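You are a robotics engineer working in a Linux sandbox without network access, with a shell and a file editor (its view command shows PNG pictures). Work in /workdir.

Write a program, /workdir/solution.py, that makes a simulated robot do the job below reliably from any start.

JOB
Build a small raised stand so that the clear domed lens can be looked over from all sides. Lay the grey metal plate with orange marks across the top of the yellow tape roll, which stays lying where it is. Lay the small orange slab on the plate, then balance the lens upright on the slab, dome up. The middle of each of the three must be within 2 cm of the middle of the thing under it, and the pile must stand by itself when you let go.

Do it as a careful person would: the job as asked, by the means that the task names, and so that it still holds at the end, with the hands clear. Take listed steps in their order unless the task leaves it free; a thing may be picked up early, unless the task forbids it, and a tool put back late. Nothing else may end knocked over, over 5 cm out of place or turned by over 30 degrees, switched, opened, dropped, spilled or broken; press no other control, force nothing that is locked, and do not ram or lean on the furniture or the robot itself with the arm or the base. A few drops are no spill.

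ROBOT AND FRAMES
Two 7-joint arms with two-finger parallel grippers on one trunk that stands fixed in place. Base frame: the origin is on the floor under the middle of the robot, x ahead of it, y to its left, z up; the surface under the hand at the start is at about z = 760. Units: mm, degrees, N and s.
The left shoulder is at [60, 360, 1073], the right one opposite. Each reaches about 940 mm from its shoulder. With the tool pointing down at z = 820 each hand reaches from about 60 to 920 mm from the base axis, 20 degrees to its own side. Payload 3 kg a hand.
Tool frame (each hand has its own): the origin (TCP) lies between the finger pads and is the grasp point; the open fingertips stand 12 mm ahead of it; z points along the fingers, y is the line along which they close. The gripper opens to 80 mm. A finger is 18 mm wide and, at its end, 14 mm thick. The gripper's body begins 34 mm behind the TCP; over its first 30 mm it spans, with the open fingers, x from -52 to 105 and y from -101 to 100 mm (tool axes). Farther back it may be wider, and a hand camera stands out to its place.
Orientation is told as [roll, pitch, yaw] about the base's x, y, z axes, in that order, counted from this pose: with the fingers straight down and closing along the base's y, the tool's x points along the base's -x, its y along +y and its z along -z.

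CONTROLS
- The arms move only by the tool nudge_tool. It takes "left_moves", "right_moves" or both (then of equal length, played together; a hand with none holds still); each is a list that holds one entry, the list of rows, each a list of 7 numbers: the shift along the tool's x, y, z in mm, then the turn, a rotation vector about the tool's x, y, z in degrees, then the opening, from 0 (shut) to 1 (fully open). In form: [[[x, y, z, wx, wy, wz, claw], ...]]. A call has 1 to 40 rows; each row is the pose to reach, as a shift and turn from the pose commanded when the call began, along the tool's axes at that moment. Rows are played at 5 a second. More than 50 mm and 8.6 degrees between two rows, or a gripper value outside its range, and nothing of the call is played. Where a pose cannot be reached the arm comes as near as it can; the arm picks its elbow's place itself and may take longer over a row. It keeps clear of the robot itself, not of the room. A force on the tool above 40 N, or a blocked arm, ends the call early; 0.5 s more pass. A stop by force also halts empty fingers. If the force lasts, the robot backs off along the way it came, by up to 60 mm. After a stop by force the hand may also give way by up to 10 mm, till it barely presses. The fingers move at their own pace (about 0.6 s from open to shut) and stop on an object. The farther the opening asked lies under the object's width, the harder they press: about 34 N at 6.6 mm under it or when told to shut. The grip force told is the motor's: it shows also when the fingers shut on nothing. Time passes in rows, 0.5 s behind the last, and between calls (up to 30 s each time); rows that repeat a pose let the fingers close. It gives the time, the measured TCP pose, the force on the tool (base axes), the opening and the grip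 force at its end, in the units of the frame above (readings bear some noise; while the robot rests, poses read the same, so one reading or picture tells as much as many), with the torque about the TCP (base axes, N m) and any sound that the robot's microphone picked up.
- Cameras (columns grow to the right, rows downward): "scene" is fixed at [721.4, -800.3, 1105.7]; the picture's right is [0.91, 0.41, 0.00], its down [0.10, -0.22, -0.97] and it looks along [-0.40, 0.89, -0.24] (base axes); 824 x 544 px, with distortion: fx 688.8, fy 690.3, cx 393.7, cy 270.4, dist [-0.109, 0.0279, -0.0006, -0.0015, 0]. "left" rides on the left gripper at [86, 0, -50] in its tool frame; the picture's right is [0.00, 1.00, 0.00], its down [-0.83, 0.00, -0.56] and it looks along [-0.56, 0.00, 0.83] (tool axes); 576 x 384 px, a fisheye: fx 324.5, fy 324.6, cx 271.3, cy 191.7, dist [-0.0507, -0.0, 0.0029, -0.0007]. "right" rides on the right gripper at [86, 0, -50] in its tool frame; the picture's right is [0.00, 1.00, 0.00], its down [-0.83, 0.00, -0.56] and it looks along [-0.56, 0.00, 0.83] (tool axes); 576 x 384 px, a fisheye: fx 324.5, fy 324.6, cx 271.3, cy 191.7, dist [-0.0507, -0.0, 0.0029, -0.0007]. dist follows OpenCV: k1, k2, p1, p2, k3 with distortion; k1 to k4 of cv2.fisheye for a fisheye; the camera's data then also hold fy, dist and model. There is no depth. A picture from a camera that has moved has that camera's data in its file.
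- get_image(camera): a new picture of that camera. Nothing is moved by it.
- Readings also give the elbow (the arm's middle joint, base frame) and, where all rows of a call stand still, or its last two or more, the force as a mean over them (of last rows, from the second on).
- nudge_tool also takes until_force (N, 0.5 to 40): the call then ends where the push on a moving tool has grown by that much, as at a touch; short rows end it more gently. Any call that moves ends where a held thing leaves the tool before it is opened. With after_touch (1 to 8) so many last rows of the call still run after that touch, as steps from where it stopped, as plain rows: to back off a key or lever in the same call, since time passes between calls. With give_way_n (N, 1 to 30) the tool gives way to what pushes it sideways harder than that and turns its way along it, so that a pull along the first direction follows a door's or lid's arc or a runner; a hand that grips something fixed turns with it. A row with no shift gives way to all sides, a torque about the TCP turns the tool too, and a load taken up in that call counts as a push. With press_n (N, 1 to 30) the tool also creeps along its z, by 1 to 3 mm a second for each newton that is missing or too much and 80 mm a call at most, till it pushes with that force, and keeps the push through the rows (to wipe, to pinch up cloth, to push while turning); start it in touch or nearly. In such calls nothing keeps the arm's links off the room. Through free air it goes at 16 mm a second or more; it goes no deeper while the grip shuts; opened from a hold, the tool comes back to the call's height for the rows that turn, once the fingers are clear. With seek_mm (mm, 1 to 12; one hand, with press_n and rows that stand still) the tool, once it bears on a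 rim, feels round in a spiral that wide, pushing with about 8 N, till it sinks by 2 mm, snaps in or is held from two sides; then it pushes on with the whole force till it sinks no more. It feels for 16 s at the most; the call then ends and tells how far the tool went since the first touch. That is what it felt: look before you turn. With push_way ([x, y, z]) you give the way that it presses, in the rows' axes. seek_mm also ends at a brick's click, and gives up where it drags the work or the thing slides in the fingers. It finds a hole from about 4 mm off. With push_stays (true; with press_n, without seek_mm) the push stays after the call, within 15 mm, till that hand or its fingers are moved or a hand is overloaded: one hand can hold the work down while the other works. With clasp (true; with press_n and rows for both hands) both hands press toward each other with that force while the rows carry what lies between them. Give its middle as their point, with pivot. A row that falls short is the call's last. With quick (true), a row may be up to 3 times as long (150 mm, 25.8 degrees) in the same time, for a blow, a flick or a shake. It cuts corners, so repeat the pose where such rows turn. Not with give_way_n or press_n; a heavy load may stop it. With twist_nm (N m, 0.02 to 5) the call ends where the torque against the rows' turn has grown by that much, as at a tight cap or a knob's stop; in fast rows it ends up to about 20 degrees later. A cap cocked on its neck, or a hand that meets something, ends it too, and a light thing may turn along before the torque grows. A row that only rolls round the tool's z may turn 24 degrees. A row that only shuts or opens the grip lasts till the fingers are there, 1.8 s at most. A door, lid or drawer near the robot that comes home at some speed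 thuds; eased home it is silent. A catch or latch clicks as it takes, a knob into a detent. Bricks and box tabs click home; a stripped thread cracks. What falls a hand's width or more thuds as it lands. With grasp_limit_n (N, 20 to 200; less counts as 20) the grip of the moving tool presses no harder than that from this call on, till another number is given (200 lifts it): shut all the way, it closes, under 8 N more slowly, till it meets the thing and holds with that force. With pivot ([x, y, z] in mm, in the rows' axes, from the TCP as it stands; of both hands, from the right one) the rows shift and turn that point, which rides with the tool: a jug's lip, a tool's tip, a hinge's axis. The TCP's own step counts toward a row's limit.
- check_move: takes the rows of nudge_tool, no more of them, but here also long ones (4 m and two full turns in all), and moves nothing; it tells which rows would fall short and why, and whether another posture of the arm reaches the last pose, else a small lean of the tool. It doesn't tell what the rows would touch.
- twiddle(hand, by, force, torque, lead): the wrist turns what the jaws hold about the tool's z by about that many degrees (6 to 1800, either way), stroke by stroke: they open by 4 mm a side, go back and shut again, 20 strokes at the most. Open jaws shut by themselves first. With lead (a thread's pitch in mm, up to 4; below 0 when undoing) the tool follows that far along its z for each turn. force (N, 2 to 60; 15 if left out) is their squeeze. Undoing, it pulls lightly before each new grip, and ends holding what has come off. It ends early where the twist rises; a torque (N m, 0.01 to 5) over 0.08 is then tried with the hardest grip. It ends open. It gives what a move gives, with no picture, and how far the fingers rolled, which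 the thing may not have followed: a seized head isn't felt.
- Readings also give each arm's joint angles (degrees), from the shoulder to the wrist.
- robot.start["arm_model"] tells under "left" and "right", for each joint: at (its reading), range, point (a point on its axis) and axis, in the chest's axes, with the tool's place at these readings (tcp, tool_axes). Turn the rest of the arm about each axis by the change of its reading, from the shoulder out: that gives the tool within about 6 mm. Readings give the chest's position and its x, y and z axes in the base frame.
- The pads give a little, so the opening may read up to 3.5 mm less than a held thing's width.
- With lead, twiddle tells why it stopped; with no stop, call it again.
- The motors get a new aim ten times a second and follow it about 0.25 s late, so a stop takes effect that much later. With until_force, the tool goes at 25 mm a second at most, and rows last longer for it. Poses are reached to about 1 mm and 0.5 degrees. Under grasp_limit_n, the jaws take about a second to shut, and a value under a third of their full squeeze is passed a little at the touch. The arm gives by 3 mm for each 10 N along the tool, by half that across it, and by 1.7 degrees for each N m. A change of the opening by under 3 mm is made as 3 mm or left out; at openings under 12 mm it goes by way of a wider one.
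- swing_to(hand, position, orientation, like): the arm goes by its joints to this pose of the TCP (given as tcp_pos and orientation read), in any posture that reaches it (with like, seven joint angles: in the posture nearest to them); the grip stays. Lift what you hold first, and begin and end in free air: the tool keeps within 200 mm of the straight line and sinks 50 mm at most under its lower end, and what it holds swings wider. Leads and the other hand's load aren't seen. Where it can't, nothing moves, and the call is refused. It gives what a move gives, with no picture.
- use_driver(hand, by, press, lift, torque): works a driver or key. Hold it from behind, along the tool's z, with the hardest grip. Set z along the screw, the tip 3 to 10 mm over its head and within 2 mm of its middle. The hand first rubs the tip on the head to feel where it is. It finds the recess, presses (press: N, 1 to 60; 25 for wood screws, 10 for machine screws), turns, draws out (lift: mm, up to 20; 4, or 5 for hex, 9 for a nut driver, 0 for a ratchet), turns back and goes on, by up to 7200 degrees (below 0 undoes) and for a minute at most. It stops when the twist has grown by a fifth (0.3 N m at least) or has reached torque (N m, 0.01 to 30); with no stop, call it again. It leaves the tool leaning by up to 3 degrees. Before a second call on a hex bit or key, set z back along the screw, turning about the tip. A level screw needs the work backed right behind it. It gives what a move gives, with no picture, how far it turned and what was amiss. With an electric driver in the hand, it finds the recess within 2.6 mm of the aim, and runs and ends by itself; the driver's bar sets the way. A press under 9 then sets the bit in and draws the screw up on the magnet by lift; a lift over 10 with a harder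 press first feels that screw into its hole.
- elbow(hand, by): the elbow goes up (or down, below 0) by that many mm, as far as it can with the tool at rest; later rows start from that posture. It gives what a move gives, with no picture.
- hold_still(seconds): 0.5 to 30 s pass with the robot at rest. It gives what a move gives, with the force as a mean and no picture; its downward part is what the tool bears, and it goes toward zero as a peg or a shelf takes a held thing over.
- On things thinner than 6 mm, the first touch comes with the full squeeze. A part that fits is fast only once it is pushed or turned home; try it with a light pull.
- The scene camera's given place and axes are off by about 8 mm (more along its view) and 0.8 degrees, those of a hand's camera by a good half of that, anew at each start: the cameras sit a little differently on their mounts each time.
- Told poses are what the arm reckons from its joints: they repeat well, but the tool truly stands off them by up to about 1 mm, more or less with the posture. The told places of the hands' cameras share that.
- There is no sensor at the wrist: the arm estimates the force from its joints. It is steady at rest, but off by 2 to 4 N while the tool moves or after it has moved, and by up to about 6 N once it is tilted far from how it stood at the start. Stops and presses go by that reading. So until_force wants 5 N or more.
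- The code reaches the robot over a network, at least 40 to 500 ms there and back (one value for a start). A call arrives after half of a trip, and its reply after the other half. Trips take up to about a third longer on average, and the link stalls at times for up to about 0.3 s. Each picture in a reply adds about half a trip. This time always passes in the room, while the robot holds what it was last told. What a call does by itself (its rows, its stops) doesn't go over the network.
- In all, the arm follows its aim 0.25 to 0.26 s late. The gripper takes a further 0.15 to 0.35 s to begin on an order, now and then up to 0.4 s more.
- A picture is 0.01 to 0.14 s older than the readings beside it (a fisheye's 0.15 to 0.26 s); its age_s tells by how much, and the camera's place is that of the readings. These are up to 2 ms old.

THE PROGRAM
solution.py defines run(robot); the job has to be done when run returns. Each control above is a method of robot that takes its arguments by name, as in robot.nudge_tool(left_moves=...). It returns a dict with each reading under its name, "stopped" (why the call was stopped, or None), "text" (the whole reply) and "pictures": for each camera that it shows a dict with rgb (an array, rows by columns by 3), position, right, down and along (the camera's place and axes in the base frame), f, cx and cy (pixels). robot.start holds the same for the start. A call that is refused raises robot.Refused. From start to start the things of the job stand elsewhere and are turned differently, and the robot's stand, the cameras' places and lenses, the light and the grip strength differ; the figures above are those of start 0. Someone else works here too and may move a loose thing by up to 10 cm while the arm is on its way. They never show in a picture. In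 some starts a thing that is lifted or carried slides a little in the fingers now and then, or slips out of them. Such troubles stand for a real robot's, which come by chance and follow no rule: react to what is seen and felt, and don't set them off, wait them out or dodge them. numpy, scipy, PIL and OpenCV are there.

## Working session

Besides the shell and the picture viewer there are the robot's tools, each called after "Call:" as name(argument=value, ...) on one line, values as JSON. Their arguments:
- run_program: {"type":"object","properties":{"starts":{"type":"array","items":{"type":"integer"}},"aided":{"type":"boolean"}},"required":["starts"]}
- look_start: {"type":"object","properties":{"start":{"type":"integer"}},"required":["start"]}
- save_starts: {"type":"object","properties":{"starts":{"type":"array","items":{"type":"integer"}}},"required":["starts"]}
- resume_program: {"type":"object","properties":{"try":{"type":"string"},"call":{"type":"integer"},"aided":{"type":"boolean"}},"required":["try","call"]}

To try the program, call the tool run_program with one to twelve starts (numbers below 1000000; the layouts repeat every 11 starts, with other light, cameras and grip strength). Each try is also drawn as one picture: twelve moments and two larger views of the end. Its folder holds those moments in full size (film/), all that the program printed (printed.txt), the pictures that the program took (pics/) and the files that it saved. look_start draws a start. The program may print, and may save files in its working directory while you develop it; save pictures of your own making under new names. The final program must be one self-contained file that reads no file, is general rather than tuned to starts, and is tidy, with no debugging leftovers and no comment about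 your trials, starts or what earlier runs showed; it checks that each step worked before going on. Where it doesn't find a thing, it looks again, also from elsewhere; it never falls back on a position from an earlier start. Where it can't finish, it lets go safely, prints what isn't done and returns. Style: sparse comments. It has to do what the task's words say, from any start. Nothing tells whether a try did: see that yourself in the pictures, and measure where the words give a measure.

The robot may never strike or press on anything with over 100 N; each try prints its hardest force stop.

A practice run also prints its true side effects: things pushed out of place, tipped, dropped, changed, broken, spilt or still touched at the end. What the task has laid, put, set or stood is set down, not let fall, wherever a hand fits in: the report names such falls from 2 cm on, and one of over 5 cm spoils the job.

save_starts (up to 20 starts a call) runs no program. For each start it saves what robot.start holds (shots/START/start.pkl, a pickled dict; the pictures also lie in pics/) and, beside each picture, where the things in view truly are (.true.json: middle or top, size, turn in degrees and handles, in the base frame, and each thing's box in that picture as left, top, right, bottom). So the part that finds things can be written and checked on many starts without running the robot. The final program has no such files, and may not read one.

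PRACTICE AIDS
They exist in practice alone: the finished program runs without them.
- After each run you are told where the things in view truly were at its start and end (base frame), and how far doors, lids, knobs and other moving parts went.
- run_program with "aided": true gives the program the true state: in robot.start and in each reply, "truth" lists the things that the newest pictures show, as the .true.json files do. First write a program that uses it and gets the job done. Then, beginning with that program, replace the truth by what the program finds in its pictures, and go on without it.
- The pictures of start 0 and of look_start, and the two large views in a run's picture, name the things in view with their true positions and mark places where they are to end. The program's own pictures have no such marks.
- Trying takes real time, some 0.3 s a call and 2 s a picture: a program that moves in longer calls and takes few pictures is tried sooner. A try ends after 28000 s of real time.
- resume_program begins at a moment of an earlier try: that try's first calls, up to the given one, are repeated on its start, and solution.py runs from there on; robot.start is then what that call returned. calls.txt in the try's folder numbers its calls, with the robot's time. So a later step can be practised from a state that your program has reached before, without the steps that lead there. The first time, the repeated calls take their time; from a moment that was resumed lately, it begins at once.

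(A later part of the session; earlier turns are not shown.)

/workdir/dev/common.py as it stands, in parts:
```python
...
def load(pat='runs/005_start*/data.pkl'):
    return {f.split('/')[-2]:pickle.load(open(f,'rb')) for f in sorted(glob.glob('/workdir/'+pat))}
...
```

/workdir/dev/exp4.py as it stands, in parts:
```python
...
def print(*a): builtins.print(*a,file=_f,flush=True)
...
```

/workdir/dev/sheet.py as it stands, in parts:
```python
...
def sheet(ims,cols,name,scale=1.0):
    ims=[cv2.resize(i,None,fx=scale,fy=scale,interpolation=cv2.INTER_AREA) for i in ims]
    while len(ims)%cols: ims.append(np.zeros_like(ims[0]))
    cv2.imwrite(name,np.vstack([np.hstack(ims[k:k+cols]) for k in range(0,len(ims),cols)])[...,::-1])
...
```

Call:
run_program(starts=[4,23,27,26], aided=true)

```text
start 4: the program ran to its end; ended at 441 s after 274 calls; force stops 0; side effects: lens on the floor; lens was dropped, not set down; picture: runs/006_start4/film.png
truly, at the start (base frame, mm): solder fixture middle [452.0, -228.0, 766.0], turned -180.0 degrees; tape roll middle [761.0, 41.0, 767.0], turned 15.0 degrees; cured test slab middle [482.0, -135.0, 768.0], turned -51.0 degrees; spot lens middle [437.0, 71.0, 770.0], turned 155.0 degrees; neon offcut middle [761.0, 328.0, 763.0]; wiping cloth middle [586.0, 389.0, 761.0], its own corners [[560.0, 520.0, 761.0], [462.0, 349.0, 761.0], [608.0, 264.0, 761.0], [706.0, 434.0, 761.0]], 100% lying open; neon strip middle [624.0, 349.0, 769.0], turned -111.0 degrees; neon strip middle [602.0, 353.0, 769.0], turned -112.0 degrees; neon offcut middle [771.0, 406.0, 766.0]; neon strip middle [587.0, 376.0, 769.0], turned -113.0 degrees; neon strip middle [621.0, 397.0, 784.0], turned -94.0 degrees; neon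 strip middle [564.0, 381.0, 769.0], turned -115.0 degrees; wiping cloth middle [694.0, -141.0, 763.0], its own corners [[691.0, -25.0, 761.0], [586.0, -186.0, 761.0], [704.0, -255.0, 761.0], [797.0, -107.0, 761.0]], 95% lying open; neon strip middle [591.0, 400.0, 784.0], turned -97.0 degrees; neon strip middle [562.0, 404.0, 784.0], turned -99.0 degrees; neon strip middle [550.0, 404.0, 769.0], turned -116.0 degrees
truly, at the end (base frame, mm): solder fixture middle [452.0, -228.0, 766.0], turned -180.0 degrees; tape roll middle [761.0, 41.0, 767.0], turned 15.0 degrees; cured test slab middle [482.0, -135.0, 768.0], turned -51.0 degrees; spot lens middle [300.0, 30.0, 10.0], turned 154.0 degrees; wiping cloth middle [694.0, -141.0, 763.0], its own corners [[691.0, -25.0, 761.0], [586.0, -186.0, 761.0], [704.0, -255.0, 761.0], [797.0, -107.0, 761.0]], 95% lying open; neon strip middle [562.0, 404.0, 784.0], turned -99.0 degrees; neon strip middle [527.0, 409.0, 769.0], turned -117.0 degrees; neon strip middle [591.0, 400.0, 784.0], turned -97.0 degrees; neon strip middle [550.0, 404.0, 769.0], turned -116.0 degrees; neon strip middle [564.0, 381.0, 769.0], turned -115.0 degrees; neon strip middle [621.0, 397.0, 784.0], turned -94.0 degrees; neon strip middle [587.0, 376.0, 769.0], turned -113.0 degrees; wiping cloth middle [586.0, 389.0, 761.0], its own corners [[560.0, 520.0, 761.0], [462.0, 349.0, 761.0], [608.0, 264.0, 761.0], [706.0, 434.0, 761.0]], 100% lying open; neon strip middle [602.0, 353.0, 769.0], turned -112.0 degrees; neon strip middle [624.0, 349.0, 769.0], turned -111.0 degrees

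start 23: the program ran to its end; ended at 528 s after 274 calls; force stops 0; side effects: lens on the floor; lens was dropped, not set down; picture: runs/006_start23/film.png
truly, at the start (base frame, mm): solder fixture middle [498.0, -366.0, 766.0], turned -180.0 degrees; tape roll middle [571.0, -161.0, 767.0], turned 127.0 degrees; cured test slab middle [421.0, -34.0, 768.0], turned -12.0 degrees; spot lens middle [625.0, 40.0, 770.0], turned -112.0 degrees; wiping cloth middle [694.0, -191.0, 763.0], its own corners [[691.0, -75.0, 761.0], [586.0, -236.0, 761.0], [704.0, -305.0, 761.0], [797.0, -157.0, 761.0]], 95% lying open; wiping cloth middle [586.0, 339.0, 761.0], its own corners [[560.0, 470.0, 761.0], [462.0, 299.0, 761.0], [608.0, 214.0, 761.0], [706.0, 384.0, 761.0]], 100% lying open; neon offcut middle [761.0, 278.0, 763.0]; neon strip middle [602.0, 303.0, 769.0], turned -112.0 degrees; neon strip middle [624.0, 299.0, 769.0], turned -111.0 degrees; neon strip middle [587.0, 326.0, 769.0], turned -113.0 degrees; neon strip middle [564.0, 331.0, 769.0], turned -115.0 degrees; neon strip middle [562.0, 354.0, 784.0], turned -99.0 degrees; neon strip middle [591.0, 350.0, 784.0], turned -97.0 degrees; neon strip middle [621.0, 347.0, 784.0], turned -94.0 degrees; neon strip middle [550.0, 354.0, 769.0], turned -116.0 degrees; neon strip middle [527.0, 359.0, 769.0], turned -117.0 degrees
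truly, at the end (base frame, mm): solder fixture middle [498.0, -366.0, 766.0], turned -180.0 degrees; tape roll middle [571.0, -161.0, 767.0], turned 127.0 degrees; cured test slab middle [396.0, 39.0, 768.0], turned -18.0 degrees; spot lens middle [247.0, 232.0, 10.0], turned -119.0 degrees; wiping cloth middle [694.0, -191.0, 763.0], its own corners [[691.0, -75.0, 761.0], [586.0, -236.0, 761.0], [704.0, -305.0, 761.0], [797.0, -157.0, 761.0]], 95% lying open; neon strip middle [562.0, 354.0, 784.0], turned -99.0 degrees; neon strip middle [527.0, 359.0, 769.0], turned -117.0 degrees; neon strip middle [591.0, 350.0, 784.0], turned -97.0 degrees; neon strip middle [550.0, 354.0, 769.0], turned -116.0 degrees; neon strip middle [564.0, 331.0, 769.0], turned -115.0 degrees; neon strip middle [621.0, 347.0, 784.0], turned -94.0 degrees; neon strip middle [587.0, 326.0, 769.0], turned -113.0 degrees; wiping cloth middle [586.0, 339.0, 761.0], its own corners [[560.0, 470.0, 761.0], [462.0, 299.0, 761.0], [608.0, 214.0, 761.0], [706.0, 384.0, 761.0]], 100% lying open; neon strip middle [602.0, 303.0, 769.0], turned -112.0 degrees; neon strip middle [624.0, 299.0, 769.0], turned -111.0 degrees; neon offcut middle [761.0, 278.0, 763.0]

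start 27: the program ran to its end; ended at 498 s after 318 calls; force stops 0; side effects: none; picture: runs/006_start27/film.png
truly, at the start (base frame, mm): solder fixture middle [328.0, -103.0, 766.0], turned 180.0 degrees; tape roll middle [615.0, 61.0, 767.0], turned 127.0 degrees; cured test slab middle [360.0, -258.0, 768.0], turned 90.0 degrees; spot lens middle [322.0, 36.0, 770.0], turned -61.0 degrees; wiping cloth middle [594.0, -141.0, 763.0], its own corners [[591.0, -26.0, 761.0], [486.0, -186.0, 761.0], [604.0, -255.0, 761.0], [697.0, -107.0, 761.0]], 95% lying open; neon offcut middle [661.0, 327.0, 763.0]; wiping cloth middle [486.0, 389.0, 761.0], its own corners [[461.0, 520.0, 761.0], [363.0, 349.0, 761.0], [508.0, 263.0, 761.0], [606.0, 434.0, 761.0]], 100% lying open; neon strip middle [524.0, 349.0, 769.0], turned -111.0 degrees; neon strip middle [502.0, 353.0, 769.0], turned -112.0 degrees; neon strip middle [487.0, 376.0, 769.0], turned -113.0 degrees; neon strip middle [521.0, 397.0, 784.0], turned -94.0 degrees; neon strip middle [465.0, 381.0, 769.0], turned -115.0 degrees; neon strip middle [491.0, 400.0, 784.0], turned -97.0 degrees; neon offcut middle [671.0, 406.0, 766.0]; neon strip middle [462.0, 403.0, 784.0], turned -99.0 degrees; neon strip middle [450.0, 404.0, 769.0], turned -116.0 degrees
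truly, at the end (base frame, mm): solder fixture middle [328.0, -103.0, 766.0], turned 180.0 degrees; tape roll middle [615.0, 61.0, 767.0], turned 127.0 degrees; cured test slab middle [360.0, -258.0, 768.0], turned 90.0 degrees; spot lens middle [429.0, -9.0, 770.0], turned -44.0 degrees; wiping cloth middle [594.0, -141.0, 763.0], its own corners [[591.0, -26.0, 761.0], [486.0, -186.0, 761.0], [604.0, -255.0, 761.0], [697.0, -107.0, 761.0]], 95% lying open; neon strip middle [462.0, 403.0, 784.0], turned -99.0 degrees; neon strip middle [491.0, 400.0, 784.0], turned -97.0 degrees; neon strip middle [427.0, 409.0, 769.0], turned -117.0 degrees; neon strip middle [450.0, 404.0, 769.0], turned -116.0 degrees; neon strip middle [521.0, 397.0, 784.0], turned -94.0 degrees; neon strip middle [465.0, 381.0, 769.0], turned -115.0 degrees; neon strip middle [487.0, 376.0, 769.0], turned -113.0 degrees; neon strip middle [502.0, 353.0, 769.0], turned -112.0 degrees; wiping cloth middle [486.0, 389.0, 761.0], its own corners [[461.0, 520.0, 761.0], [363.0, 349.0, 761.0], [508.0, 263.0, 761.0], [606.0, 434.0, 761.0]], 100% lying open; neon strip middle [524.0, 349.0, 769.0], turned -111.0 degrees; neon offcut middle [671.0, 406.0, 766.0]

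start 26: the program ran to its end; ended at 443 s after 274 calls; force stops 0; side effects: lens on the floor; lens was dropped, not set down; picture: runs/006_start26/film.png
truly, at the start (base frame, mm): solder fixture middle [452.0, -228.0, 766.0], turned 180.0 degrees; tape roll middle [761.0, 41.0, 767.0], turned 15.0 degrees; cured test slab middle [482.0, -135.0, 768.0], turned -51.0 degrees; spot lens middle [437.0, 71.0, 770.0], turned 155.0 degrees; wiping cloth middle [586.0, 389.0, 761.0], its own corners [[561.0, 520.0, 761.0], [463.0, 349.0, 761.0], [608.0, 263.0, 761.0], [706.0, 434.0, 761.0]], 100% lying open; wiping cloth middle [694.0, -141.0, 763.0], its own corners [[691.0, -26.0, 761.0], [586.0, -186.0, 761.0], [704.0, -255.0, 761.0], [797.0, -107.0, 761.0]], 95% lying open; neon offcut middle [761.0, 327.0, 763.0]; neon strip middle [602.0, 353.0, 769.0], turned -112.0 degrees; neon strip middle [624.0, 349.0, 769.0], turned -111.0 degrees; neon strip middle [565.0, 381.0, 769.0], turned -115.0 degrees; neon strip middle [587.0, 376.0, 769.0], turned -113.0 degrees; neon strip middle [562.0, 403.0, 784.0], turned -99.0 degrees; neon strip middle [591.0, 400.0, 784.0], turned -97.0 degrees; neon strip middle [621.0, 397.0, 784.0], turned -94.0 degrees; neon strip middle [550.0, 404.0, 769.0], turned -116.0 degrees; neon strip middle [527.0, 409.0, 769.0], turned -117.0 degrees
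truly, at the end (base frame, mm): solder fixture middle [452.0, -228.0, 766.0], turned 180.0 degrees; tape roll middle [761.0, 41.0, 767.0], turned 15.0 degrees; cured test slab middle [482.0, -135.0, 768.0], turned -51.0 degrees; spot lens middle [301.0, 31.0, 10.0], turned 154.0 degrees; wiping cloth middle [694.0, -141.0, 763.0], its own corners [[691.0, -26.0, 761.0], [586.0, -186.0, 761.0], [704.0, -255.0, 761.0], [797.0, -107.0, 761.0]], 95% lying open; neon strip middle [562.0, 403.0, 784.0], turned -99.0 degrees; neon strip middle [527.0, 409.0, 769.0], turned -117.0 degrees; neon strip middle [591.0, 400.0, 784.0], turned -97.0 degrees; neon strip middle [550.0, 404.0, 769.0], turned -116.0 degrees; neon strip middle [565.0, 381.0, 769.0], turned -115.0 degrees; neon strip middle [621.0, 397.0, 784.0], turned -94.0 degrees; neon strip middle [587.0, 376.0, 769.0], turned -113.0 degrees; wiping cloth middle [586.0, 389.0, 761.0], its own corners [[561.0, 520.0, 761.0], [463.0, 349.0, 761.0], [608.0, 263.0, 761.0], [706.0, 434.0, 761.0]], 100% lying open; neon strip middle [602.0, 353.0, 769.0], turned -112.0 degrees; neon strip middle [624.0, 349.0, 769.0], turned -111.0 degrees
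```

```bash
cd /workdir; python3 - <<'E'
import pickle
for s in (4,23,26,27):
    r=pickle.load(open(f'runs/006_start{s}/res.pkl','rb'))
    r=[x for x in r if x[0]=='flipped' or x[2]>5]
    print(s,len(r))
    for key in [(0.2,200),(3.8,200),(3.8,20)]:
        print('  ',key,[f'{x[2]}/{x[3]}>'+(x[4] if isinstance(x[4],str) else f'{x[4][0]}/{x[4][1]}/t{x[4][2]}') for x in r if x[:2]==key])
E
```

```text
4 1
   (0.2, 200) []
   (3.8, 200) []
   (3.8, 20) ['33.6/-5.1>33.6/-5.3/t0']
23 1
   (0.2, 200) ['40.0/-1.4>40.0/-1.5/t0']
   (3.8, 200) []
   (3.8, 20) []
26 1
   (0.2, 200) []
   (3.8, 200) ['33.4/-5.6>33.4/-5.6/t0']
   (3.8, 20) []
27 30
   (0.2, 200) ['40.2/-1.0>40.2/-1.1/t0', '40.4/-0.8>40.4/-1.9/t0', '40.4/-0.9>40.2/-1.8/t0', '40.2/-0.8>40.2/-1.2/t0', '40.0/-2.2>40.0/-1.9/t1', '40.4/-1.2>40.4/-2.0/t0', '40.4/-1.1>40.4/-2.0/t1', '40.2/-1.2>40.2/-1.6/t0', '40.0/-1.2>40.0/-2.0/t0', '39.6/-1.2>39.6/-1.4/t0']
   (3.8, 200) ['33.2/-4.4>33.2/-4.5/t0', '34.0/-4.2>34.0/-5.1/t0', '33.6/-4.9>33.6/-5.7/t0', '32.8/-4.5>32.8/-5.1/t1', '32.2/-5.2>LOST carry', '32.6/-4.7>32.6/-5.5/t0', '32.4/-4.8>32.4/-5.5/t1', '32.4/-5.0>LOST lift', '32.4/-4.8>LOST carry', '33.6/-4.2>33.6/-4.4/t1']
   (3.8, 20) ['33.6/-5.1>33.6/-5.2/t0', '33.2/-4.9>LOST carry', '33.8/-5.0>33.8/-5.9/t0', '34.0/-4.7>34.0/-5.1/t0', '32.6/-4.8>32.6/-4.8/t0', '32.8/-4.7>32.8/-5.5/t0', '32.2/-5.1>LOST carry', '32.8/-4.3>32.8/-4.5/t0', '32.8/-4.6>32.8/-4.6/t0', '32.6/-4.8>LOST lift']
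```

```bash
cd /workdir && ls && ls dev && cat dev/vis.py
```

```text
dev
pics
runs
shots
solution.py
start0
view
calib.pkl
calib.py
col.py
collect.py
common.py
crops.py
exp1.py
exp2.py
exp3.py
exp4.py
head.py
montage0.py
mounts.pkl
pad.py
sheet.py
tcal.py
tsearch.py
vis.py
from dataclasses import dataclass, replace

import cv2
import numpy as np
from scipy.spatial.transform import Rotation

BENCH = 760.0
TIP = 12.0
DOWN = np.diag([-1.0, 1.0, -1.0])

# A finger as the hand camera sees it, on the tool plane x = 9: (distance out from the pad's face, z).
PAD = np.array([(-1.5, 10.5), (9.5, 10.5), (9.5, -4), (0, -13.5), (-7, -13.5), (-7, -1)])
KNUCKLE = np.array([(9.5, 10.5), (14.5, 10.5), (14.5, -4), (27, -21), (27, -31), (7, -31), (0, -13.5), (9.5, -4)])


def tool_axes(rpy):
    return Rotation.from_euler("xyz", rpy, degrees=True).as_matrix() @ DOWN


def wrap(angle, period=360.0):
    return (angle + period / 2) % period - period / 2


def heading(angle):
    return np.array([np.cos(np.radians(angle)), np.sin(np.radians(angle))])


def ramp(value, low, high):
    return np.clip((value - low) / (high - low), 0, 1)


def box(xs, ys, zs):
    return np.array([[x, y, z] for x in xs for y in ys for z in zs], float)


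def grid(xs, ys):
    return np.stack(np.meshgrid(xs, ys), -1)


def rings(*levels):
    return np.array([[*(r * heading(a)), z] for r, z in levels for a in range(0, 360, 10)])


@dataclass(eq=False)
class Shape:
    name: str
    points: np.ndarray
    colour: str
    size: tuple
    round: bool = False

    @property
    def height(self):
        return self.size[2]


DOME = rings((21, 0), (21, 2.5), *[(18 * c, 3 + 18 * s) for c, s in map(heading, range(0, 90, 12))])
ROLL = Shape("tape roll", rings((39.3, 0), (39.3, 14)), "yellow", (79, 79, 14), True)
PLATE = Shape("plate", np.vstack([box((-45, 45), (-30, 30), (1, 10)), box((-43, 43), (-28, 28), (0, 12))]),
              "pale", (90, 60, 12))
SLAB = Shape("slab", box((-25, 25), (-18, 18), (0, 16)), "orange", (50, 36, 16))
LENS = Shape("lens", DOME, "pale", (42, 42, 21), True)


@dataclass
class Seen:
    """A thing's pose (pos: the middle of its underside) and how well a picture bears it out."""
    shape: Shape
    pos: np.ndarray
    yaw: float = 0.0
    lean: tuple = (0.0, 0.0)
    score: float = 0.0
    visible: float = 0.0

    @property
    def xy(self):
        return self.pos[:2]

    @property
    def top(self):
        return self.pos[2] + self.shape.height

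    def carry(self, points):
        turn = Rotation.from_rotvec([*self.lean, 0], degrees=True) * Rotation.from_euler("z", self.yaw, degrees=True)
        return turn.apply(points) + self.pos

    def points(self):
        return self.carry(self.shape.points)

    def distance(self, spots):
        """How far spots of the level plane lie outside the footprint (below 0: inside)."""
        offset, half = spots - self.xy, np.array(self.shape.size[:2]) / 2
        if self.shape.round:
            return np.linalg.norm(offset, axis=-1) - half[0]
        beyond = np.abs(offset @ np.c_[heading(self.yaw), heading(self.yaw + 90)]) - half
        return np.linalg.norm(np.maximum(beyond, 0), axis=-1) + np.minimum(beyond.max(-1), 0)


class View:
    """A hand camera's picture with its colour maps."""

    def __init__(self, picture, tcp, axes, opening, mount=np.zeros(3)):
        self.picture, self.tcp, self.axes, self.opening = picture, np.array(tcp, float), axes, opening
        self.origin = picture["position"] + axes @ mount
        self.frame = np.array([picture["right"], picture["down"], picture["along"]])
        rgb = cv2.GaussianBlur(picture["rgb"].astype(np.float32), (0, 0), 0.7)
        self.free = cv2.erode((rgb.max(2) > 6).astype(np.uint8), np.ones((3, 3), np.uint8))
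        for side in (-1, 1):
            for part in (PAD, KNUCKLE):
                self.hide(self.on_finger(side, part + 2 * np.sign(part - part.mean(0))))
        self.rgb = rgb = rgb / self.cast(rgb)
        hue, _, value = cv2.split(cv2.cvtColor(rgb, cv2.COLOR_RGB2HSV))
        sat = (value - rgb.min(2)) / (value + 6)
        self.sat, self.hue, self.value = sat, hue, value
        self.maps = {
            "orange": ramp(sat, 0.4, 0.7) * ramp(hue, 4, 10) * ramp(hue, 44, 32),
            "yellow": ramp(sat, 0.22, 0.42) * ramp(hue, 35, 42) * ramp(hue, 85, 62),
            "pale": -1.25 * np.log(np.maximum(sat, 0.05) + 0.06),
            "grey": ramp(sat, 0.22, 0.13),
            "green": ramp(sat, 0.1, 0.18) * ramp(hue, 95, 115) * ramp(hue, 200, 180),
        }

    def on_finger(self, side, spots):
        y = side * (self.opening / 2 + spots[..., 0])
        return self.tcp + np.stack([np.full_like(y, 9), y, spots[..., 1]], -1) @ self.axes.T

    def cast(self, rgb):
        """The light's colour, from the white knuckles."""
        spots = grid(np.arange(6.0, 17), np.arange(-19.0, -9))
        white = np.vstack([self.sample(rgb, self.on_finger(side, spots)).reshape(-1, 3) for side in (-1, 1)])
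        white = white[(white.max(1) < 250) & (white.min(1) > 0.7 * white.max(1)) & (white.min(1) > 50)]
        if len(white) < 5:
            return np.ones(3, np.float32)
        return np.median(white / white.mean(1, keepdims=True), axis=0)

    def project(self, points):
        p = self.picture
        local = (points - self.origin) @ self.frame.T
        radius = np.hypot(local[..., 0], local[..., 1]) + 1e-9
        angle = np.arctan2(radius, local[..., 2])
        bent = np.minimum(angle, 1.4)
        scale = angle * (1 + sum(k * bent ** (2 * i + 2) for i, k in enumerate(p["dist"]))) / radius
        return np.stack([p["cx"] + p["f"] * scale * local[..., 0], p["cy"] + p["fy"] * scale * local[..., 1]], -1)

    def sample(self, image, points, border=cv2.BORDER_CONSTANT):
        pixels = self.project(points).astype(np.float32)
        return cv2.remap(image.astype(np.float32, copy=False), pixels, None, cv2.INTER_LINEAR, borderMode=border)

    def hide(self, points, free=None):
        i, j = np.triu_indices(len(points), 1) if len(points) < 20 else (0, 0)
        pixels = self.project(np.vstack([points, (points[i] + points[j]) / 2]))
        cv2.fillConvexPoly(self.free if free is None else free, cv2.convexHull(np.round(pixels).astype(np.int32)), 0)

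    def uncovered(self, things):
        free = self.free.copy()
        for thing in things:
            self.hide(thing.carry(thing.shape.points * [1.06, 1.06, 1]), free)
        return free.astype(np.float32)

    def mount_error(self):
        """Where the camera truly sits, relative to its assumed place (tool axes), judged by the open fingers."""
        step, play, corner = 0.25, 22, np.array([-12, -20])
        template = np.full((144, 168), 0.35, np.float32)
        for part, level in ((KNUCKLE, 1), (PAD, 0)):
            cv2.fillPoly(template, [np.round((part - corner) / step).astype(np.int32)], level)
        spots = corner - play + step * grid(*[np.arange(n + 2 * play / step) for n in template.shape[::-1]])
        across, pulls, match = [], [], 1.0
        for side in (-1, 1):
            patch = self.sample(np.log(self.value + 10), self.on_finger(side, spots), cv2.BORDER_REPLICATE)
            _, peak, _, at = cv2.minMaxLoc(cv2.matchTemplate(patch, template, cv2.TM_CCOEFF_NORMED))
            true = self.on_finger(side, np.array([7.0, -2.0]))
            seeming = self.on_finger(side, np.array([7.0, -2.0]) + np.array(at) * step - play)
            ray = (seeming - self.origin) / np.linalg.norm(seeming - self.origin)
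            across.append(np.eye(3) - np.outer(ray, ray))
            pulls.append(across[-1] @ (true - self.origin))
            match = min(match, peak)
        return self.axes.T @ np.linalg.solve(sum(across), sum(pulls)), match

    def outline(self, seen, count=72):
        """Points along the thing's silhouette, and their outward directions in the level plane."""
        points = seen.points()
        depth = self.origin[2] - points[:, 2]
        flat = (points[:, :2] - self.origin[:2]) / depth[:, None]
        order = cv2.convexHull((flat * 500).astype(np.float32), returnPoints=False).ravel()
        order = np.r_[order, order[0]]
        edges = np.diff(flat[order], axis=0)
        lengths = np.linalg.norm(edges, axis=1) + 1e-9
        run = np.r_[0, np.cumsum(lengths)]
        at = (np.arange(count) + 0.5) / count * run[-1]
        edge = np.searchsorted(run, at) - 1
        normals = edges[edge] @ [[0, -1], [1, 0]] / lengths[edge, None]
        return np.stack([np.interp(at, run, column) for column in points[order].T], 1), normals

    def fit(self, guess, reach=10.0, behind=(), z_play=0.3, lean_play=0.01):
        """Draws the thing's outline to the colour edges near it; `behind` lists what may cover it."""
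        free = self.uncovered(behind)
        colour = self.maps[guess.shape.colour]
        pixel = np.linalg.norm(guess.pos - self.origin) / self.picture["f"]
        step, near = max(0.25, pixel / 2), max(2.2 if guess.shape is ROLL else 1.5, 1.3 * pixel)
        stiffness = 1 / np.array([30, 30, z_play, 0.01 if guess.shape.round else 30, lean_play, lean_play])
        moved, seen = np.zeros(6), guess
        spans = [reach, reach, *np.geomspace(reach, 1.5 * near, 4), near]
        for k, span in enumerate(spans):
            points, normals = self.outline(seen)
            n = int(np.ceil(span / step))
            offsets = np.arange(-n - 4, n + 5) * step
            probes = points[:, None] + offsets[:, None] * np.c_[normals, np.zeros(len(normals))][:, None]
            kernel = np.array([[1, 1, 1, 0, 0, 0, -1, -1, -1]], np.float32) / 3
            clear = cv2.erode(self.sample(free, probes), np.ones((1, 9), np.uint8))[:, 4:-4] > 0.9
            drop = cv2.filter2D(self.sample(colour, probes), -1, kernel)[:, 4:-4] * clear
            offsets = offsets[4:-4]
            best = np.argmax(drop * np.exp(-0.5 * (offsets / span) ** 2), axis=1)
            strength, gap, shown = ramp(drop[np.arange(len(best)), best], 0.15, 0.45), offsets[best], clear[:, n]
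            if k == len(spans) - 1 or np.count_nonzero(strength) < 8:
                break
            arm = points[:, :2] - seen.xy
            rise = (normals * (points[:, :2] - self.origin[:2])).sum(1) / (self.origin[2] - points[:, 2])
            spin = arm[:, 0] * normals[:, 1] - arm[:, 1] * normals[:, 0]
            slope = np.c_[normals, rise, np.radians(np.c_[spin, rise * arm[:, 1], -rise * arm[:, 0]])]
            change = np.zeros(6)
            for _ in range(3):
                weight = strength / (1 + ((gap - slope @ change) / (0.3 * span)) ** 2) / 3
                change = np.linalg.solve(slope.T * weight @ slope + np.diag(stiffness ** 2),
                                         slope.T * weight @ gap - stiffness ** 2 * moved)
            moved += change
            seen = replace(guess, pos=guess.pos + moved[:3], yaw=guess.yaw + moved[3], lean=guess.lean + moved[4:])
        agree = strength * (np.abs(gap) < near)
        score = agree[shown].sum() / max(shown.sum(), 12) * self.look_of(seen, behind)
        return replace(seen, score=score, visible=shown.mean())

    def look_of(self, seen, behind=()):
        """From 0 to 1: whether the colours inside the outline are the thing's own."""
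        shape = seen.shape
        if shape is ROLL:
            spots = rings((36, 14))
        elif shape.round:
            spots = rings((5, 10), (10, 10), (14, 10))
        else:
            spots = box(*[np.linspace(-0.42, 0.42, 12) * side for side in shape.size[:2]], (shape.height,))
        spots = seen.carry(spots)[None]
        shown = self.sample(self.uncovered(behind), spots) > 0.9
        if shown.sum() < 5:
            return 1.0
        share = {name: self.sample(self.maps[name], spots)[shown].mean() for name in self.maps}
        if shape is PLATE:
            return ramp(share["grey"] + share["orange"], 0.5, 0.8) * ramp(share["grey"], 0.2, 0.5) * \
                (0.7 + 0.3 * ramp(share["orange"], 0, 0.03))
        if shape.round and shape is not ROLL:
            return ramp(share["green"] + share["orange"] + share["yellow"], 0.7, 0.3)
        return ramp(share[shape.colour], 0.2, 0.6)

    def search(self, shape, z, middle, radius, behind=(), tries=4, **play):
        """Fits of the shape, standing at height z, to the likeliest spots within a square; the best first."""
        cell = 3.0
        span = np.arange(-radius - 72, radius + 73, cell)
        spots = np.dstack([middle + grid(span, span), np.full((len(span),) * 2, z + 0.6 * shape.height)])
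        shown = (self.sample(self.uncovered(behind), spots) > 0.9).astype(np.float32)
        colour = self.maps["grey"] + self.maps["orange"] if shape is PLATE else self.maps[shape.colour]
        colour = self.sample(colour, spots) * shown

        def mean(region):
            kernel = (region / region.sum()).astype(np.float32)
            cover = cv2.filter2D(shown, -1, kernel)
            return cv2.filter2D(colour, -1, kernel) / (cover + 0.01), cover

        yaws, merits = [0] if shape.round else range(0, 180, 15), []
        for yaw in yaws:
            out = Seen(shape, np.zeros(3), yaw).distance(grid(*[np.arange(-24, 25) * cell] * 2))
            inside, cover = mean((out < -1) & (out > (-8 if shape is ROLL else -99)))
            merits.append((inside - mean((out > 3) & (out < 14))[0]) * (cover > 0.4))
        steep = np.linalg.norm(spots[..., :2] - self.origin[:2], axis=2) < 1.6 * (self.origin[2] - z)
        merit = np.max(merits, axis=0) * steep * (np.abs(spots[..., :2] - middle).max(2) <= radius)
        peaks = np.argwhere((merit == cv2.dilate(merit, np.ones((11, 11), np.uint8))) & (merit > 0.15))
        found = []
        for row, column in sorted(peaks, key=lambda peak: -merit[tuple(peak)])[:tries]:
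            yaw = yaws[np.argmax([m[row, column] for m in merits])]
            fits = [self.fit(Seen(shape, np.r_[spots[row, column, :2], z], yaw + turn), 12, behind, **play)
                    for turn in ([0] if shape.round else [0, 90, -35, 35])]
            found.append(self.fit(max(fits, key=lambda seen: seen.score), 5, behind, **play))
        return sorted(found, key=lambda seen: -seen.score)
```

```bash
cd /workdir && cat dev/head.py dev/collect.py dev/common.py dev/sheet.py dev/tsearch.py dev/tcal.py; ls runs
```

```text
import numpy as np, pickle
from scipy.spatial.transform import Rotation as Rot
R0=np.diag([-1.,1.,-1.])
def axes(rpy): return Rot.from_euler('xyz',rpy,degrees=True).as_matrix()@R0
class B:
    def __init__(s,robot): s.r=robot; s.last=robot.start; s.grip={'left':1.,'right':1.}; s.log=[]; s.truth={}; s.note(robot.start,'start')
    def note(s,rep,tag):
        s.last={**s.last,**rep}
        t=rep.get('truth')
        if t:
            for o in (t['things'] if isinstance(t,dict) else t): s.truth[o['name']]=o
        s.log.append((tag,{k:v for k,v in rep.items()}))
        if rep.get('stopped'): print('  !',tag,rep.get('stopped')[:70])
    def go(s,h,p,rpy,grip=None,step=45,tag='',**kw):
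        p0=np.array(s.last[h+'_tcp_pos']); Ra=axes(s.last[h+'_orientation'])
        d=Ra.T@(np.array(p,float)-p0); w=np.degrees(Rot.from_matrix(Ra.T@axes(rpy)).as_rotvec())
        n=int(max(1,np.ceil(np.linalg.norm(d)/step),np.ceil(np.linalg.norm(w)/8)))
        if grip is not None: s.grip[h]=grip
        rows=[[*(d*k/n),*(w*k/n),s.grip[h]] for k in range(1,n+1)]
        rows=[[float(v) for v in r] for r in rows]
        rep=s.r.nudge_tool(**{h+'_moves':[rows]},**kw); s.note(rep,tag)
        if tag: print('   ',tag,'got',rep[h+'_tcp_pos'],rep[h+'_orientation'],'F',rep[h+'_wrist_force'],'w',rep[h+'_grip_width'],rep[h+'_grip_force'])
        return rep
    def claw(s,h,g,tag='',**kw):
        s.grip[h]=g
        rep=s.r.nudge_tool(**{h+'_moves':[[[0,0,0,0,0,0,g]]*2]},**kw); s.note(rep,tag)
        print('    claw',g,'got',rep[h+'_tcp_pos'],'F',rep[h+'_wrist_force'],'w',rep[h+'_grip_width'],rep[h+'_grip_force'])
        return rep
def wrap(a,m=180): return (a+m/2)%m-m/2
import numpy as np, pickle
from scipy.spatial.transform import Rotation as Rot
R0=np.diag([-1.,1.,-1.])
def axes(rpy): return Rot.from_euler('xyz',rpy,degrees=True).as_matrix()@R0
class B:
    def __init__(s,robot): s.r=robot; s.last=robot.start; s.grip={'left':1.,'right':1.}; s.log=[]; s.truth={}; s.note(robot.start,'start')
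    def note(s,rep,tag):
        s.last={**s.last,**rep}
        t=rep.get('truth')
        if t:
            for o in (t['things'] if isinstance(t,dict) else t): s.truth[o['name']]=o
        s.log.append((tag,{k:v for k,v in rep.items()}))
        if rep.get('stopped'): print('  !',tag,rep.get('stopped')[:70])
    def go(s,h,p,rpy,grip=None,step=45,tag='',**kw):
        p0=np.array(s.last[h+'_tcp_pos']); Ra=axes(s.last[h+'_orientation'])
        d=Ra.T@(np.array(p,float)-p0); w=np.degrees(Rot.from_matrix(Ra.T@axes(rpy)).as_rotvec())
        n=int(max(1,np.ceil(np.linalg.norm(d)/step),np.ceil(np.linalg.norm(w)/8)))
        if grip is not None: s.grip[h]=grip
        rows=[[*(d*k/n),*(w*k/n),s.grip[h]] for k in range(1,n+1)]
        rows=[[float(v) for v in r] for r in rows]
        rep=s.r.nudge_tool(**{h+'_moves':[rows]},**kw); s.note(rep,tag)
        if tag: print('   ',tag,'got',rep[h+'_tcp_pos'],rep[h+'_orientation'],'F',rep[h+'_wrist_force'],'w',rep[h+'_grip_width'],rep[h+'_grip_force'])
        return rep
    def claw(s,h,g,tag='',**kw):
        s.grip[h]=g
        rep=s.r.nudge_tool(**{h+'_moves':[[[0,0,0,0,0,0,g]]*2]},**kw); s.note(rep,tag)
        print('    claw',g,'got',rep[h+'_tcp_pos'],'F',rep[h+'_wrist_force'],'w',rep[h+'_grip_width'],rep[h+'_grip_force'])
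        return rep
def wrap(a,m=180): return (a+m/2)%m-m/2

import builtins
_f=open('out.txt','w')
def print(*a): builtins.print(*a,file=_f,flush=True)
SH={'left':np.array([60,360]),'right':np.array([60,-360])}
N=['tape roll','solder fixture','cured test slab','spot lens']
def run(robot):
    b=B(robot); T=b.truth; data=[]
    def keep(h,p,tag):
        data.append(dict(tag=tag,hand=h,pic=p,truth={n:dict(T[n]) for n in N if n in T},tcp=b.last[h+'_tcp_pos'],rpy=b.last[h+'_orientation'],width=b.last[h+'_grip_width']))
    def pic(h,tag):
        r=robot.get_image(camera=h); b.note(r,'pic'); keep(h,r['pictures'][h],tag)
    for h in SH: keep(h,robot.start['pictures'][h],'start')
    for h,s in (('left',1),('right',-1)):
        b.go(h,[480,s*220,1090],[0,30,0]); pic(h,'survey1')
    for h,s in (('left',1),('right',-1)):
        b.go(h,[650,s*220,1060],[0,20,0]); pic(h,'survey2')
    top=774; cur=None
    for name,height,under,op in [(N[1],12,N[0],1.0),(N[2],16,N[1],0.75),(N[3],21,N[2],0.8)]:
      for attempt in range(4):
        c=np.array(T[name]['centre'][:2]); u=np.array(T[under]['centre'][:2])
        h=min(SH,key=lambda k:max(np.linalg.norm(c-SH[k]),np.linalg.norm(u-SH[k])))
        if h!=cur:
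            o='left' if h=='right' else 'right'
            p=b.last[o+'_tcp_pos']
            if p[2]<1000: b.go(o,[p[0],p[1],1000],[0,0,0])
            b.go(o,[350,500*np.sign(SH[o][1]),1080],[0,0,0]); cur=h
        head=lambda p:np.degrees(np.arctan2(*(p-SH[h])[::-1]))*0.6
        yaw=head(c)+wrap(T[name]['yaw']-head(c)) if name!=N[3] else head(c)
        b.go(h,[*c,890],[0,0,yaw],1.0,tag='view'); pic(h,'view:'+name); print(name,T[name]['centre'])
        for k in range(3):
            c=np.array(T[name]['centre'][:2])
            if name!=N[3]: yaw=yaw+wrap(T[name]['yaw']-yaw)
            b.go(h,[*c,808],[0,0,yaw],op,tag='pre',step=30); pic(h,'pre:'+name); print(name,T[name]['centre'])
            if np.linalg.norm(c-T[name]['centre'][:2])<3: break
        if name==N[3]:
            b.go(h,[*c,778],[0,0,yaw],step=5,until_force=6)
            r=b.go(h,[*c,766],[0,0,yaw],step=1.5,until_force=5,tag='touch')
        else: b.go(h,[*c,775],[0,0,yaw],step=5,until_force=6,tag='down')
        print(name,T[name]['centre'])
        r=b.claw(h,0,grasp_limit_n=25); pic(h,'shut:'+name)
        zg=r[h+'_tcp_pos'][2]; zc=zg+max(38,top-760+12)
        if r[h+'_grip_width']>20: r=b.go(h,[*c,zc],[0,0,yaw],step=15,tag='lift'); print(T[name])
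        if r[h+'_grip_width']>20 and not r['stopped']:
            u=np.array(T[under]['centre'][:2])
            y2=yaw if name==N[1] else yaw+wrap(T[under]['yaw']-yaw)
            y2=head(u)+wrap(y2-head(u))
            r=b.go(h,[*u,zc],[0,0,y2],step=25,tag='carry'); print(T[name])
        if r[h+'_grip_width']<20 or r['stopped']:
            print('LOST',name,T[name]); p=b.last[h+'_tcp_pos']; b.go(h,[p[0],p[1],890],b.last[h+'_orientation'],1.0); pic(h,'lost:'+name); continue
        pic(h,'hover:'+name)
        u2=np.array(T[under]['centre'][:2]); print('under',u,u2)
        if np.linalg.norm(u-u2)>3: u=u2; b.go(h,[*u,zc],[0,0,y2],step=25,tag='carry')
        r=b.go(h,[*u,zg+top-760-4],[0,0,y2],step=2,until_force=5,tag='set'); print(T[name])
        b.claw(h,op)
        b.go(h,[*u,890],[0,0,y2],step=25); pic(h,'done:'+name); print('done',T[name])
        top+=height
        break
    pickle.dump(data,open('data.pkl','wb'))
import sys,pickle,glob,json,numpy as np,cv2
sys.path.insert(0,'/workdir/dev')
NAMES={'tape roll':'ROLL','solder fixture':'PLATE','cured test slab':'SLAB','spot lens':'LENS'}
def load(pat='runs/005_start*/data.pkl'):
    return {f.split('/')[-2]:pickle.load(open(f,'rb')) for f in sorted(glob.glob('/workdir/'+pat))}
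def true_seen(V,o):
    sh=getattr(V,NAMES[o['name']]); c=np.array(o['centre'],float); c[2]=o['foot_top_z'][0]
    return V.Seen(sh,c,o['yaw'])
def view(V,d,mount=np.zeros(3)): return V.View(d['pic'],d['tcp'],V.tool_axes(d['rpy']),d['width'],mount)
def draw(v,seens,cols=None,mask=True):
    im=np.clip(v.rgb,0,255).astype(np.uint8).copy()
    if mask: im[v.free==0]=im[v.free==0]//2+np.array([60,0,60],np.uint8)
    for k,s in enumerate(seens):
        for u in v.project(v.outline(s)[0]): cv2.circle(im,tuple(np.round(u).astype(int)),1,(cols[k] if cols else (255,0,0)),-1)
    return im
import pickle,sys,cv2,numpy as np
def sheet(ims,cols,name,scale=1.0):
    ims=[cv2.resize(i,None,fx=scale,fy=scale,interpolation=cv2.INTER_AREA) for i in ims]
    while len(ims)%cols: ims.append(np.zeros_like(ims[0]))
    cv2.imwrite(name,np.vstack([np.hstack(ims[k:k+cols]) for k in range(0,len(ims),cols)])[...,::-1])
if __name__=='__main__':
    D=pickle.load(open(sys.argv[1],'rb'))
    ims=[]
    for d in D:
        if d['tag']=='start': continue
        im=d['pic']['rgb'].copy(); cv2.putText(im,d['tag'],(4,20),0,0.7,(255,0,0),2); ims.append(im)
    sheet(ims[:20],4,'view/a.png',0.66)
from common import *
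import vis as V, time
from collections import defaultdict
from sheet import sheet
M=pickle.load(open('dev/mounts.pkl','rb')); R=load()
T=defaultdict(list); F=defaultdict(list); miss=[]; t0=time.time(); n=0
for run,D in R.items():
    for d in D:
        tag=d['tag'].split(':')[0]
        if tag not in('start','survey1','survey2','view','lost'): continue
        v=view(V,d,M[run,d['hand']])
        for name,o in d['truth'].items():
            tr=true_seen(V,o)
            if tr.pos[2]>763 or (name=='tape roll' and d['truth']['solder fixture']['centre'][2]>770): continue
            fs=v.search(tr.shape,760.,np.array([550,0]),450,tries=6 if name=='spot lens' else 3); n+=1
            vis=v.fit(tr,2).visible; hit=False
            for s in fs:
                if np.linalg.norm(s.xy-tr.xy)<12 and (tr.shape.round or abs(V.wrap(s.yaw-tr.yaw,180))<10):
                    if not hit and vis>0.9: T[name].append((s.score,run,d['tag'],v,s))
                    hit=True
                elif s.visible>0.6: F[name].append((s.score,run,d['tag'],v,s))
            if vis>0.9 and not hit: miss.append((name,run,d['tag'],v,tr))
print('time per search',(time.time()-t0)/n)
ims=[]
def crop(v,s,txt):
    im=draw(v,[s]); u=v.project(s.pos); r=max(30,60*324/np.linalg.norm(s.pos-v.origin))
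    im=cv2.warpAffine(im,np.array([[70/r,0,70-u[0]*70/r],[0,70/r,70-u[1]*70/r]]),(140,140)); cv2.putText(im,txt,(2,12),0,0.4,(255,255,0),1); return im
for name in NAMES:
    a=sorted(T[name],key=lambda x:x[0]); b=sorted(F[name],key=lambda x:-x[0])
    print(name,len(a),'true low',[round(x[0],2) for x in a[:8]],'false high',[round(x[0],2) for x in b[:8]])
    row=[crop(x[3],x[4],f'T{x[0]:.2f} {x[1][-2:]} {x[2][:7]}') for x in a[:5]]+[crop(x[3],x[4],f'F{x[0]:.2f} {x[1][-2:]} {x[2][:7]}') for x in b[:5]]
    ims+=row+[np.zeros((140,140,3),np.uint8)]*(10-len(row))
print('miss',[(m[0],m[1][-2:],m[2]) for m in miss])
ims+=[crop(m[3],m[4],'miss '+m[1][-2:]) for m in miss[:10]]
sheet(ims,10,'view/a.png')
from common import *
import vis as V, time
from collections import defaultdict
C=pickle.load(open('dev/calib.pkl','rb')); R=load(); M={}
E=defaultdict(list)
for run,D in R.items():
    for h in('left','right'):
        ms=[];q=[]
        for d in D:
            if d['hand']==h and d['tag'] in('start','survey1','survey2'):
                m=np.zeros(3)
                for k in range(2):
                    e,p=view(V,d,m).mount_error(); m=m+e
                ms.append(m); q.append(p)
        M[run,h]=m=np.median(ms,0)
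        if (run,h) in C: print(run[-2:],h[0],np.round(m,1),'spread',np.round(np.ptp(ms,axis=0),1),np.round(q,2),'vs',np.round(m-C[run,h][:3],1))
    for d in D:
        t=d['tag'].split(':')
        if t[0] in('view','pre','shut','done'):
            v=view(V,d,M[run,d['hand']]); tr=true_seen(V,d['truth'][t[1]]); s=v.fit(tr,8)
            E[d['tag']].append([*(v.axes.T@(s.pos-tr.pos))[:2],V.wrap(s.yaw-tr.yaw),s.score,s.visible])
for k,e in E.items(): e=np.array(e); print(f'{k:24s}',np.round(e.mean(0),2),'sd',np.round(e.std(0)[:3],2),'max',np.round(np.abs(e).max(0)[:3],1),'minscore',np.round(e[:,3].min(),2))
pickle.dump(M,open('dev/mounts.pkl','wb'))
002_start0
003_start0
004_start0
004_start2
004_start4
005_start22
005_start23
005_start24
005_start25
005_start26
005_start27
005_start28
005_start29
005_start30
005_start31
005_start32
006_start23
006_start26
006_start27
006_start4
```

View /workdir/start0/pics/000_scene.png

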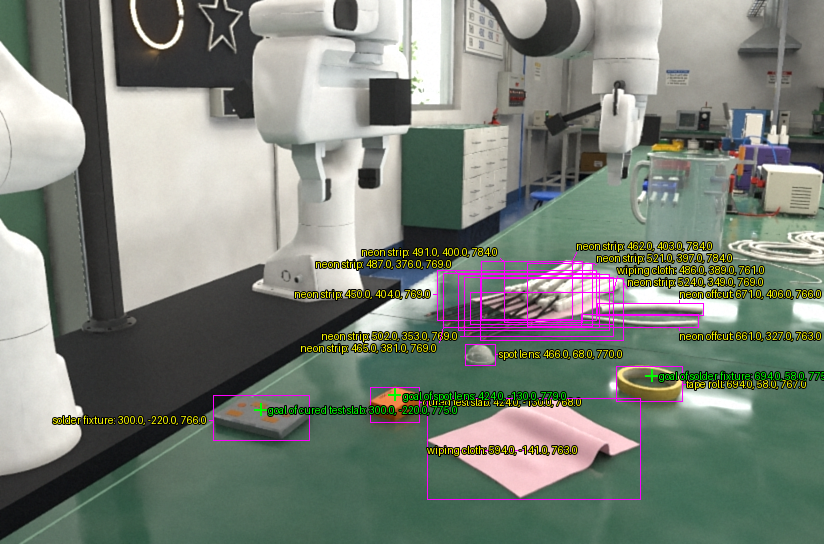

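```bash
cd /workdir && cat > dev/show.py <<'EOF'
from common import *
from sheet import sheet
R=load()
ims=[]
for run,D in list(R.items()):
    for d in D:
        if d['tag'] in sys.argv[1].split(',') and run[-2:] in sys.argv[2].split(','):
            im=d['pic']['rgb'].copy(); cv2.putText(im,run[-2:]+d['tag']+d['hand'][0],(4,20),0,0.7,(255,0,0),2); ims.append(im)
sheet(ims,4,'view/a.png',0.7)
EOF
python dev/show.py survey1,survey2 23,26,29,30
```

```text
(no output)
```

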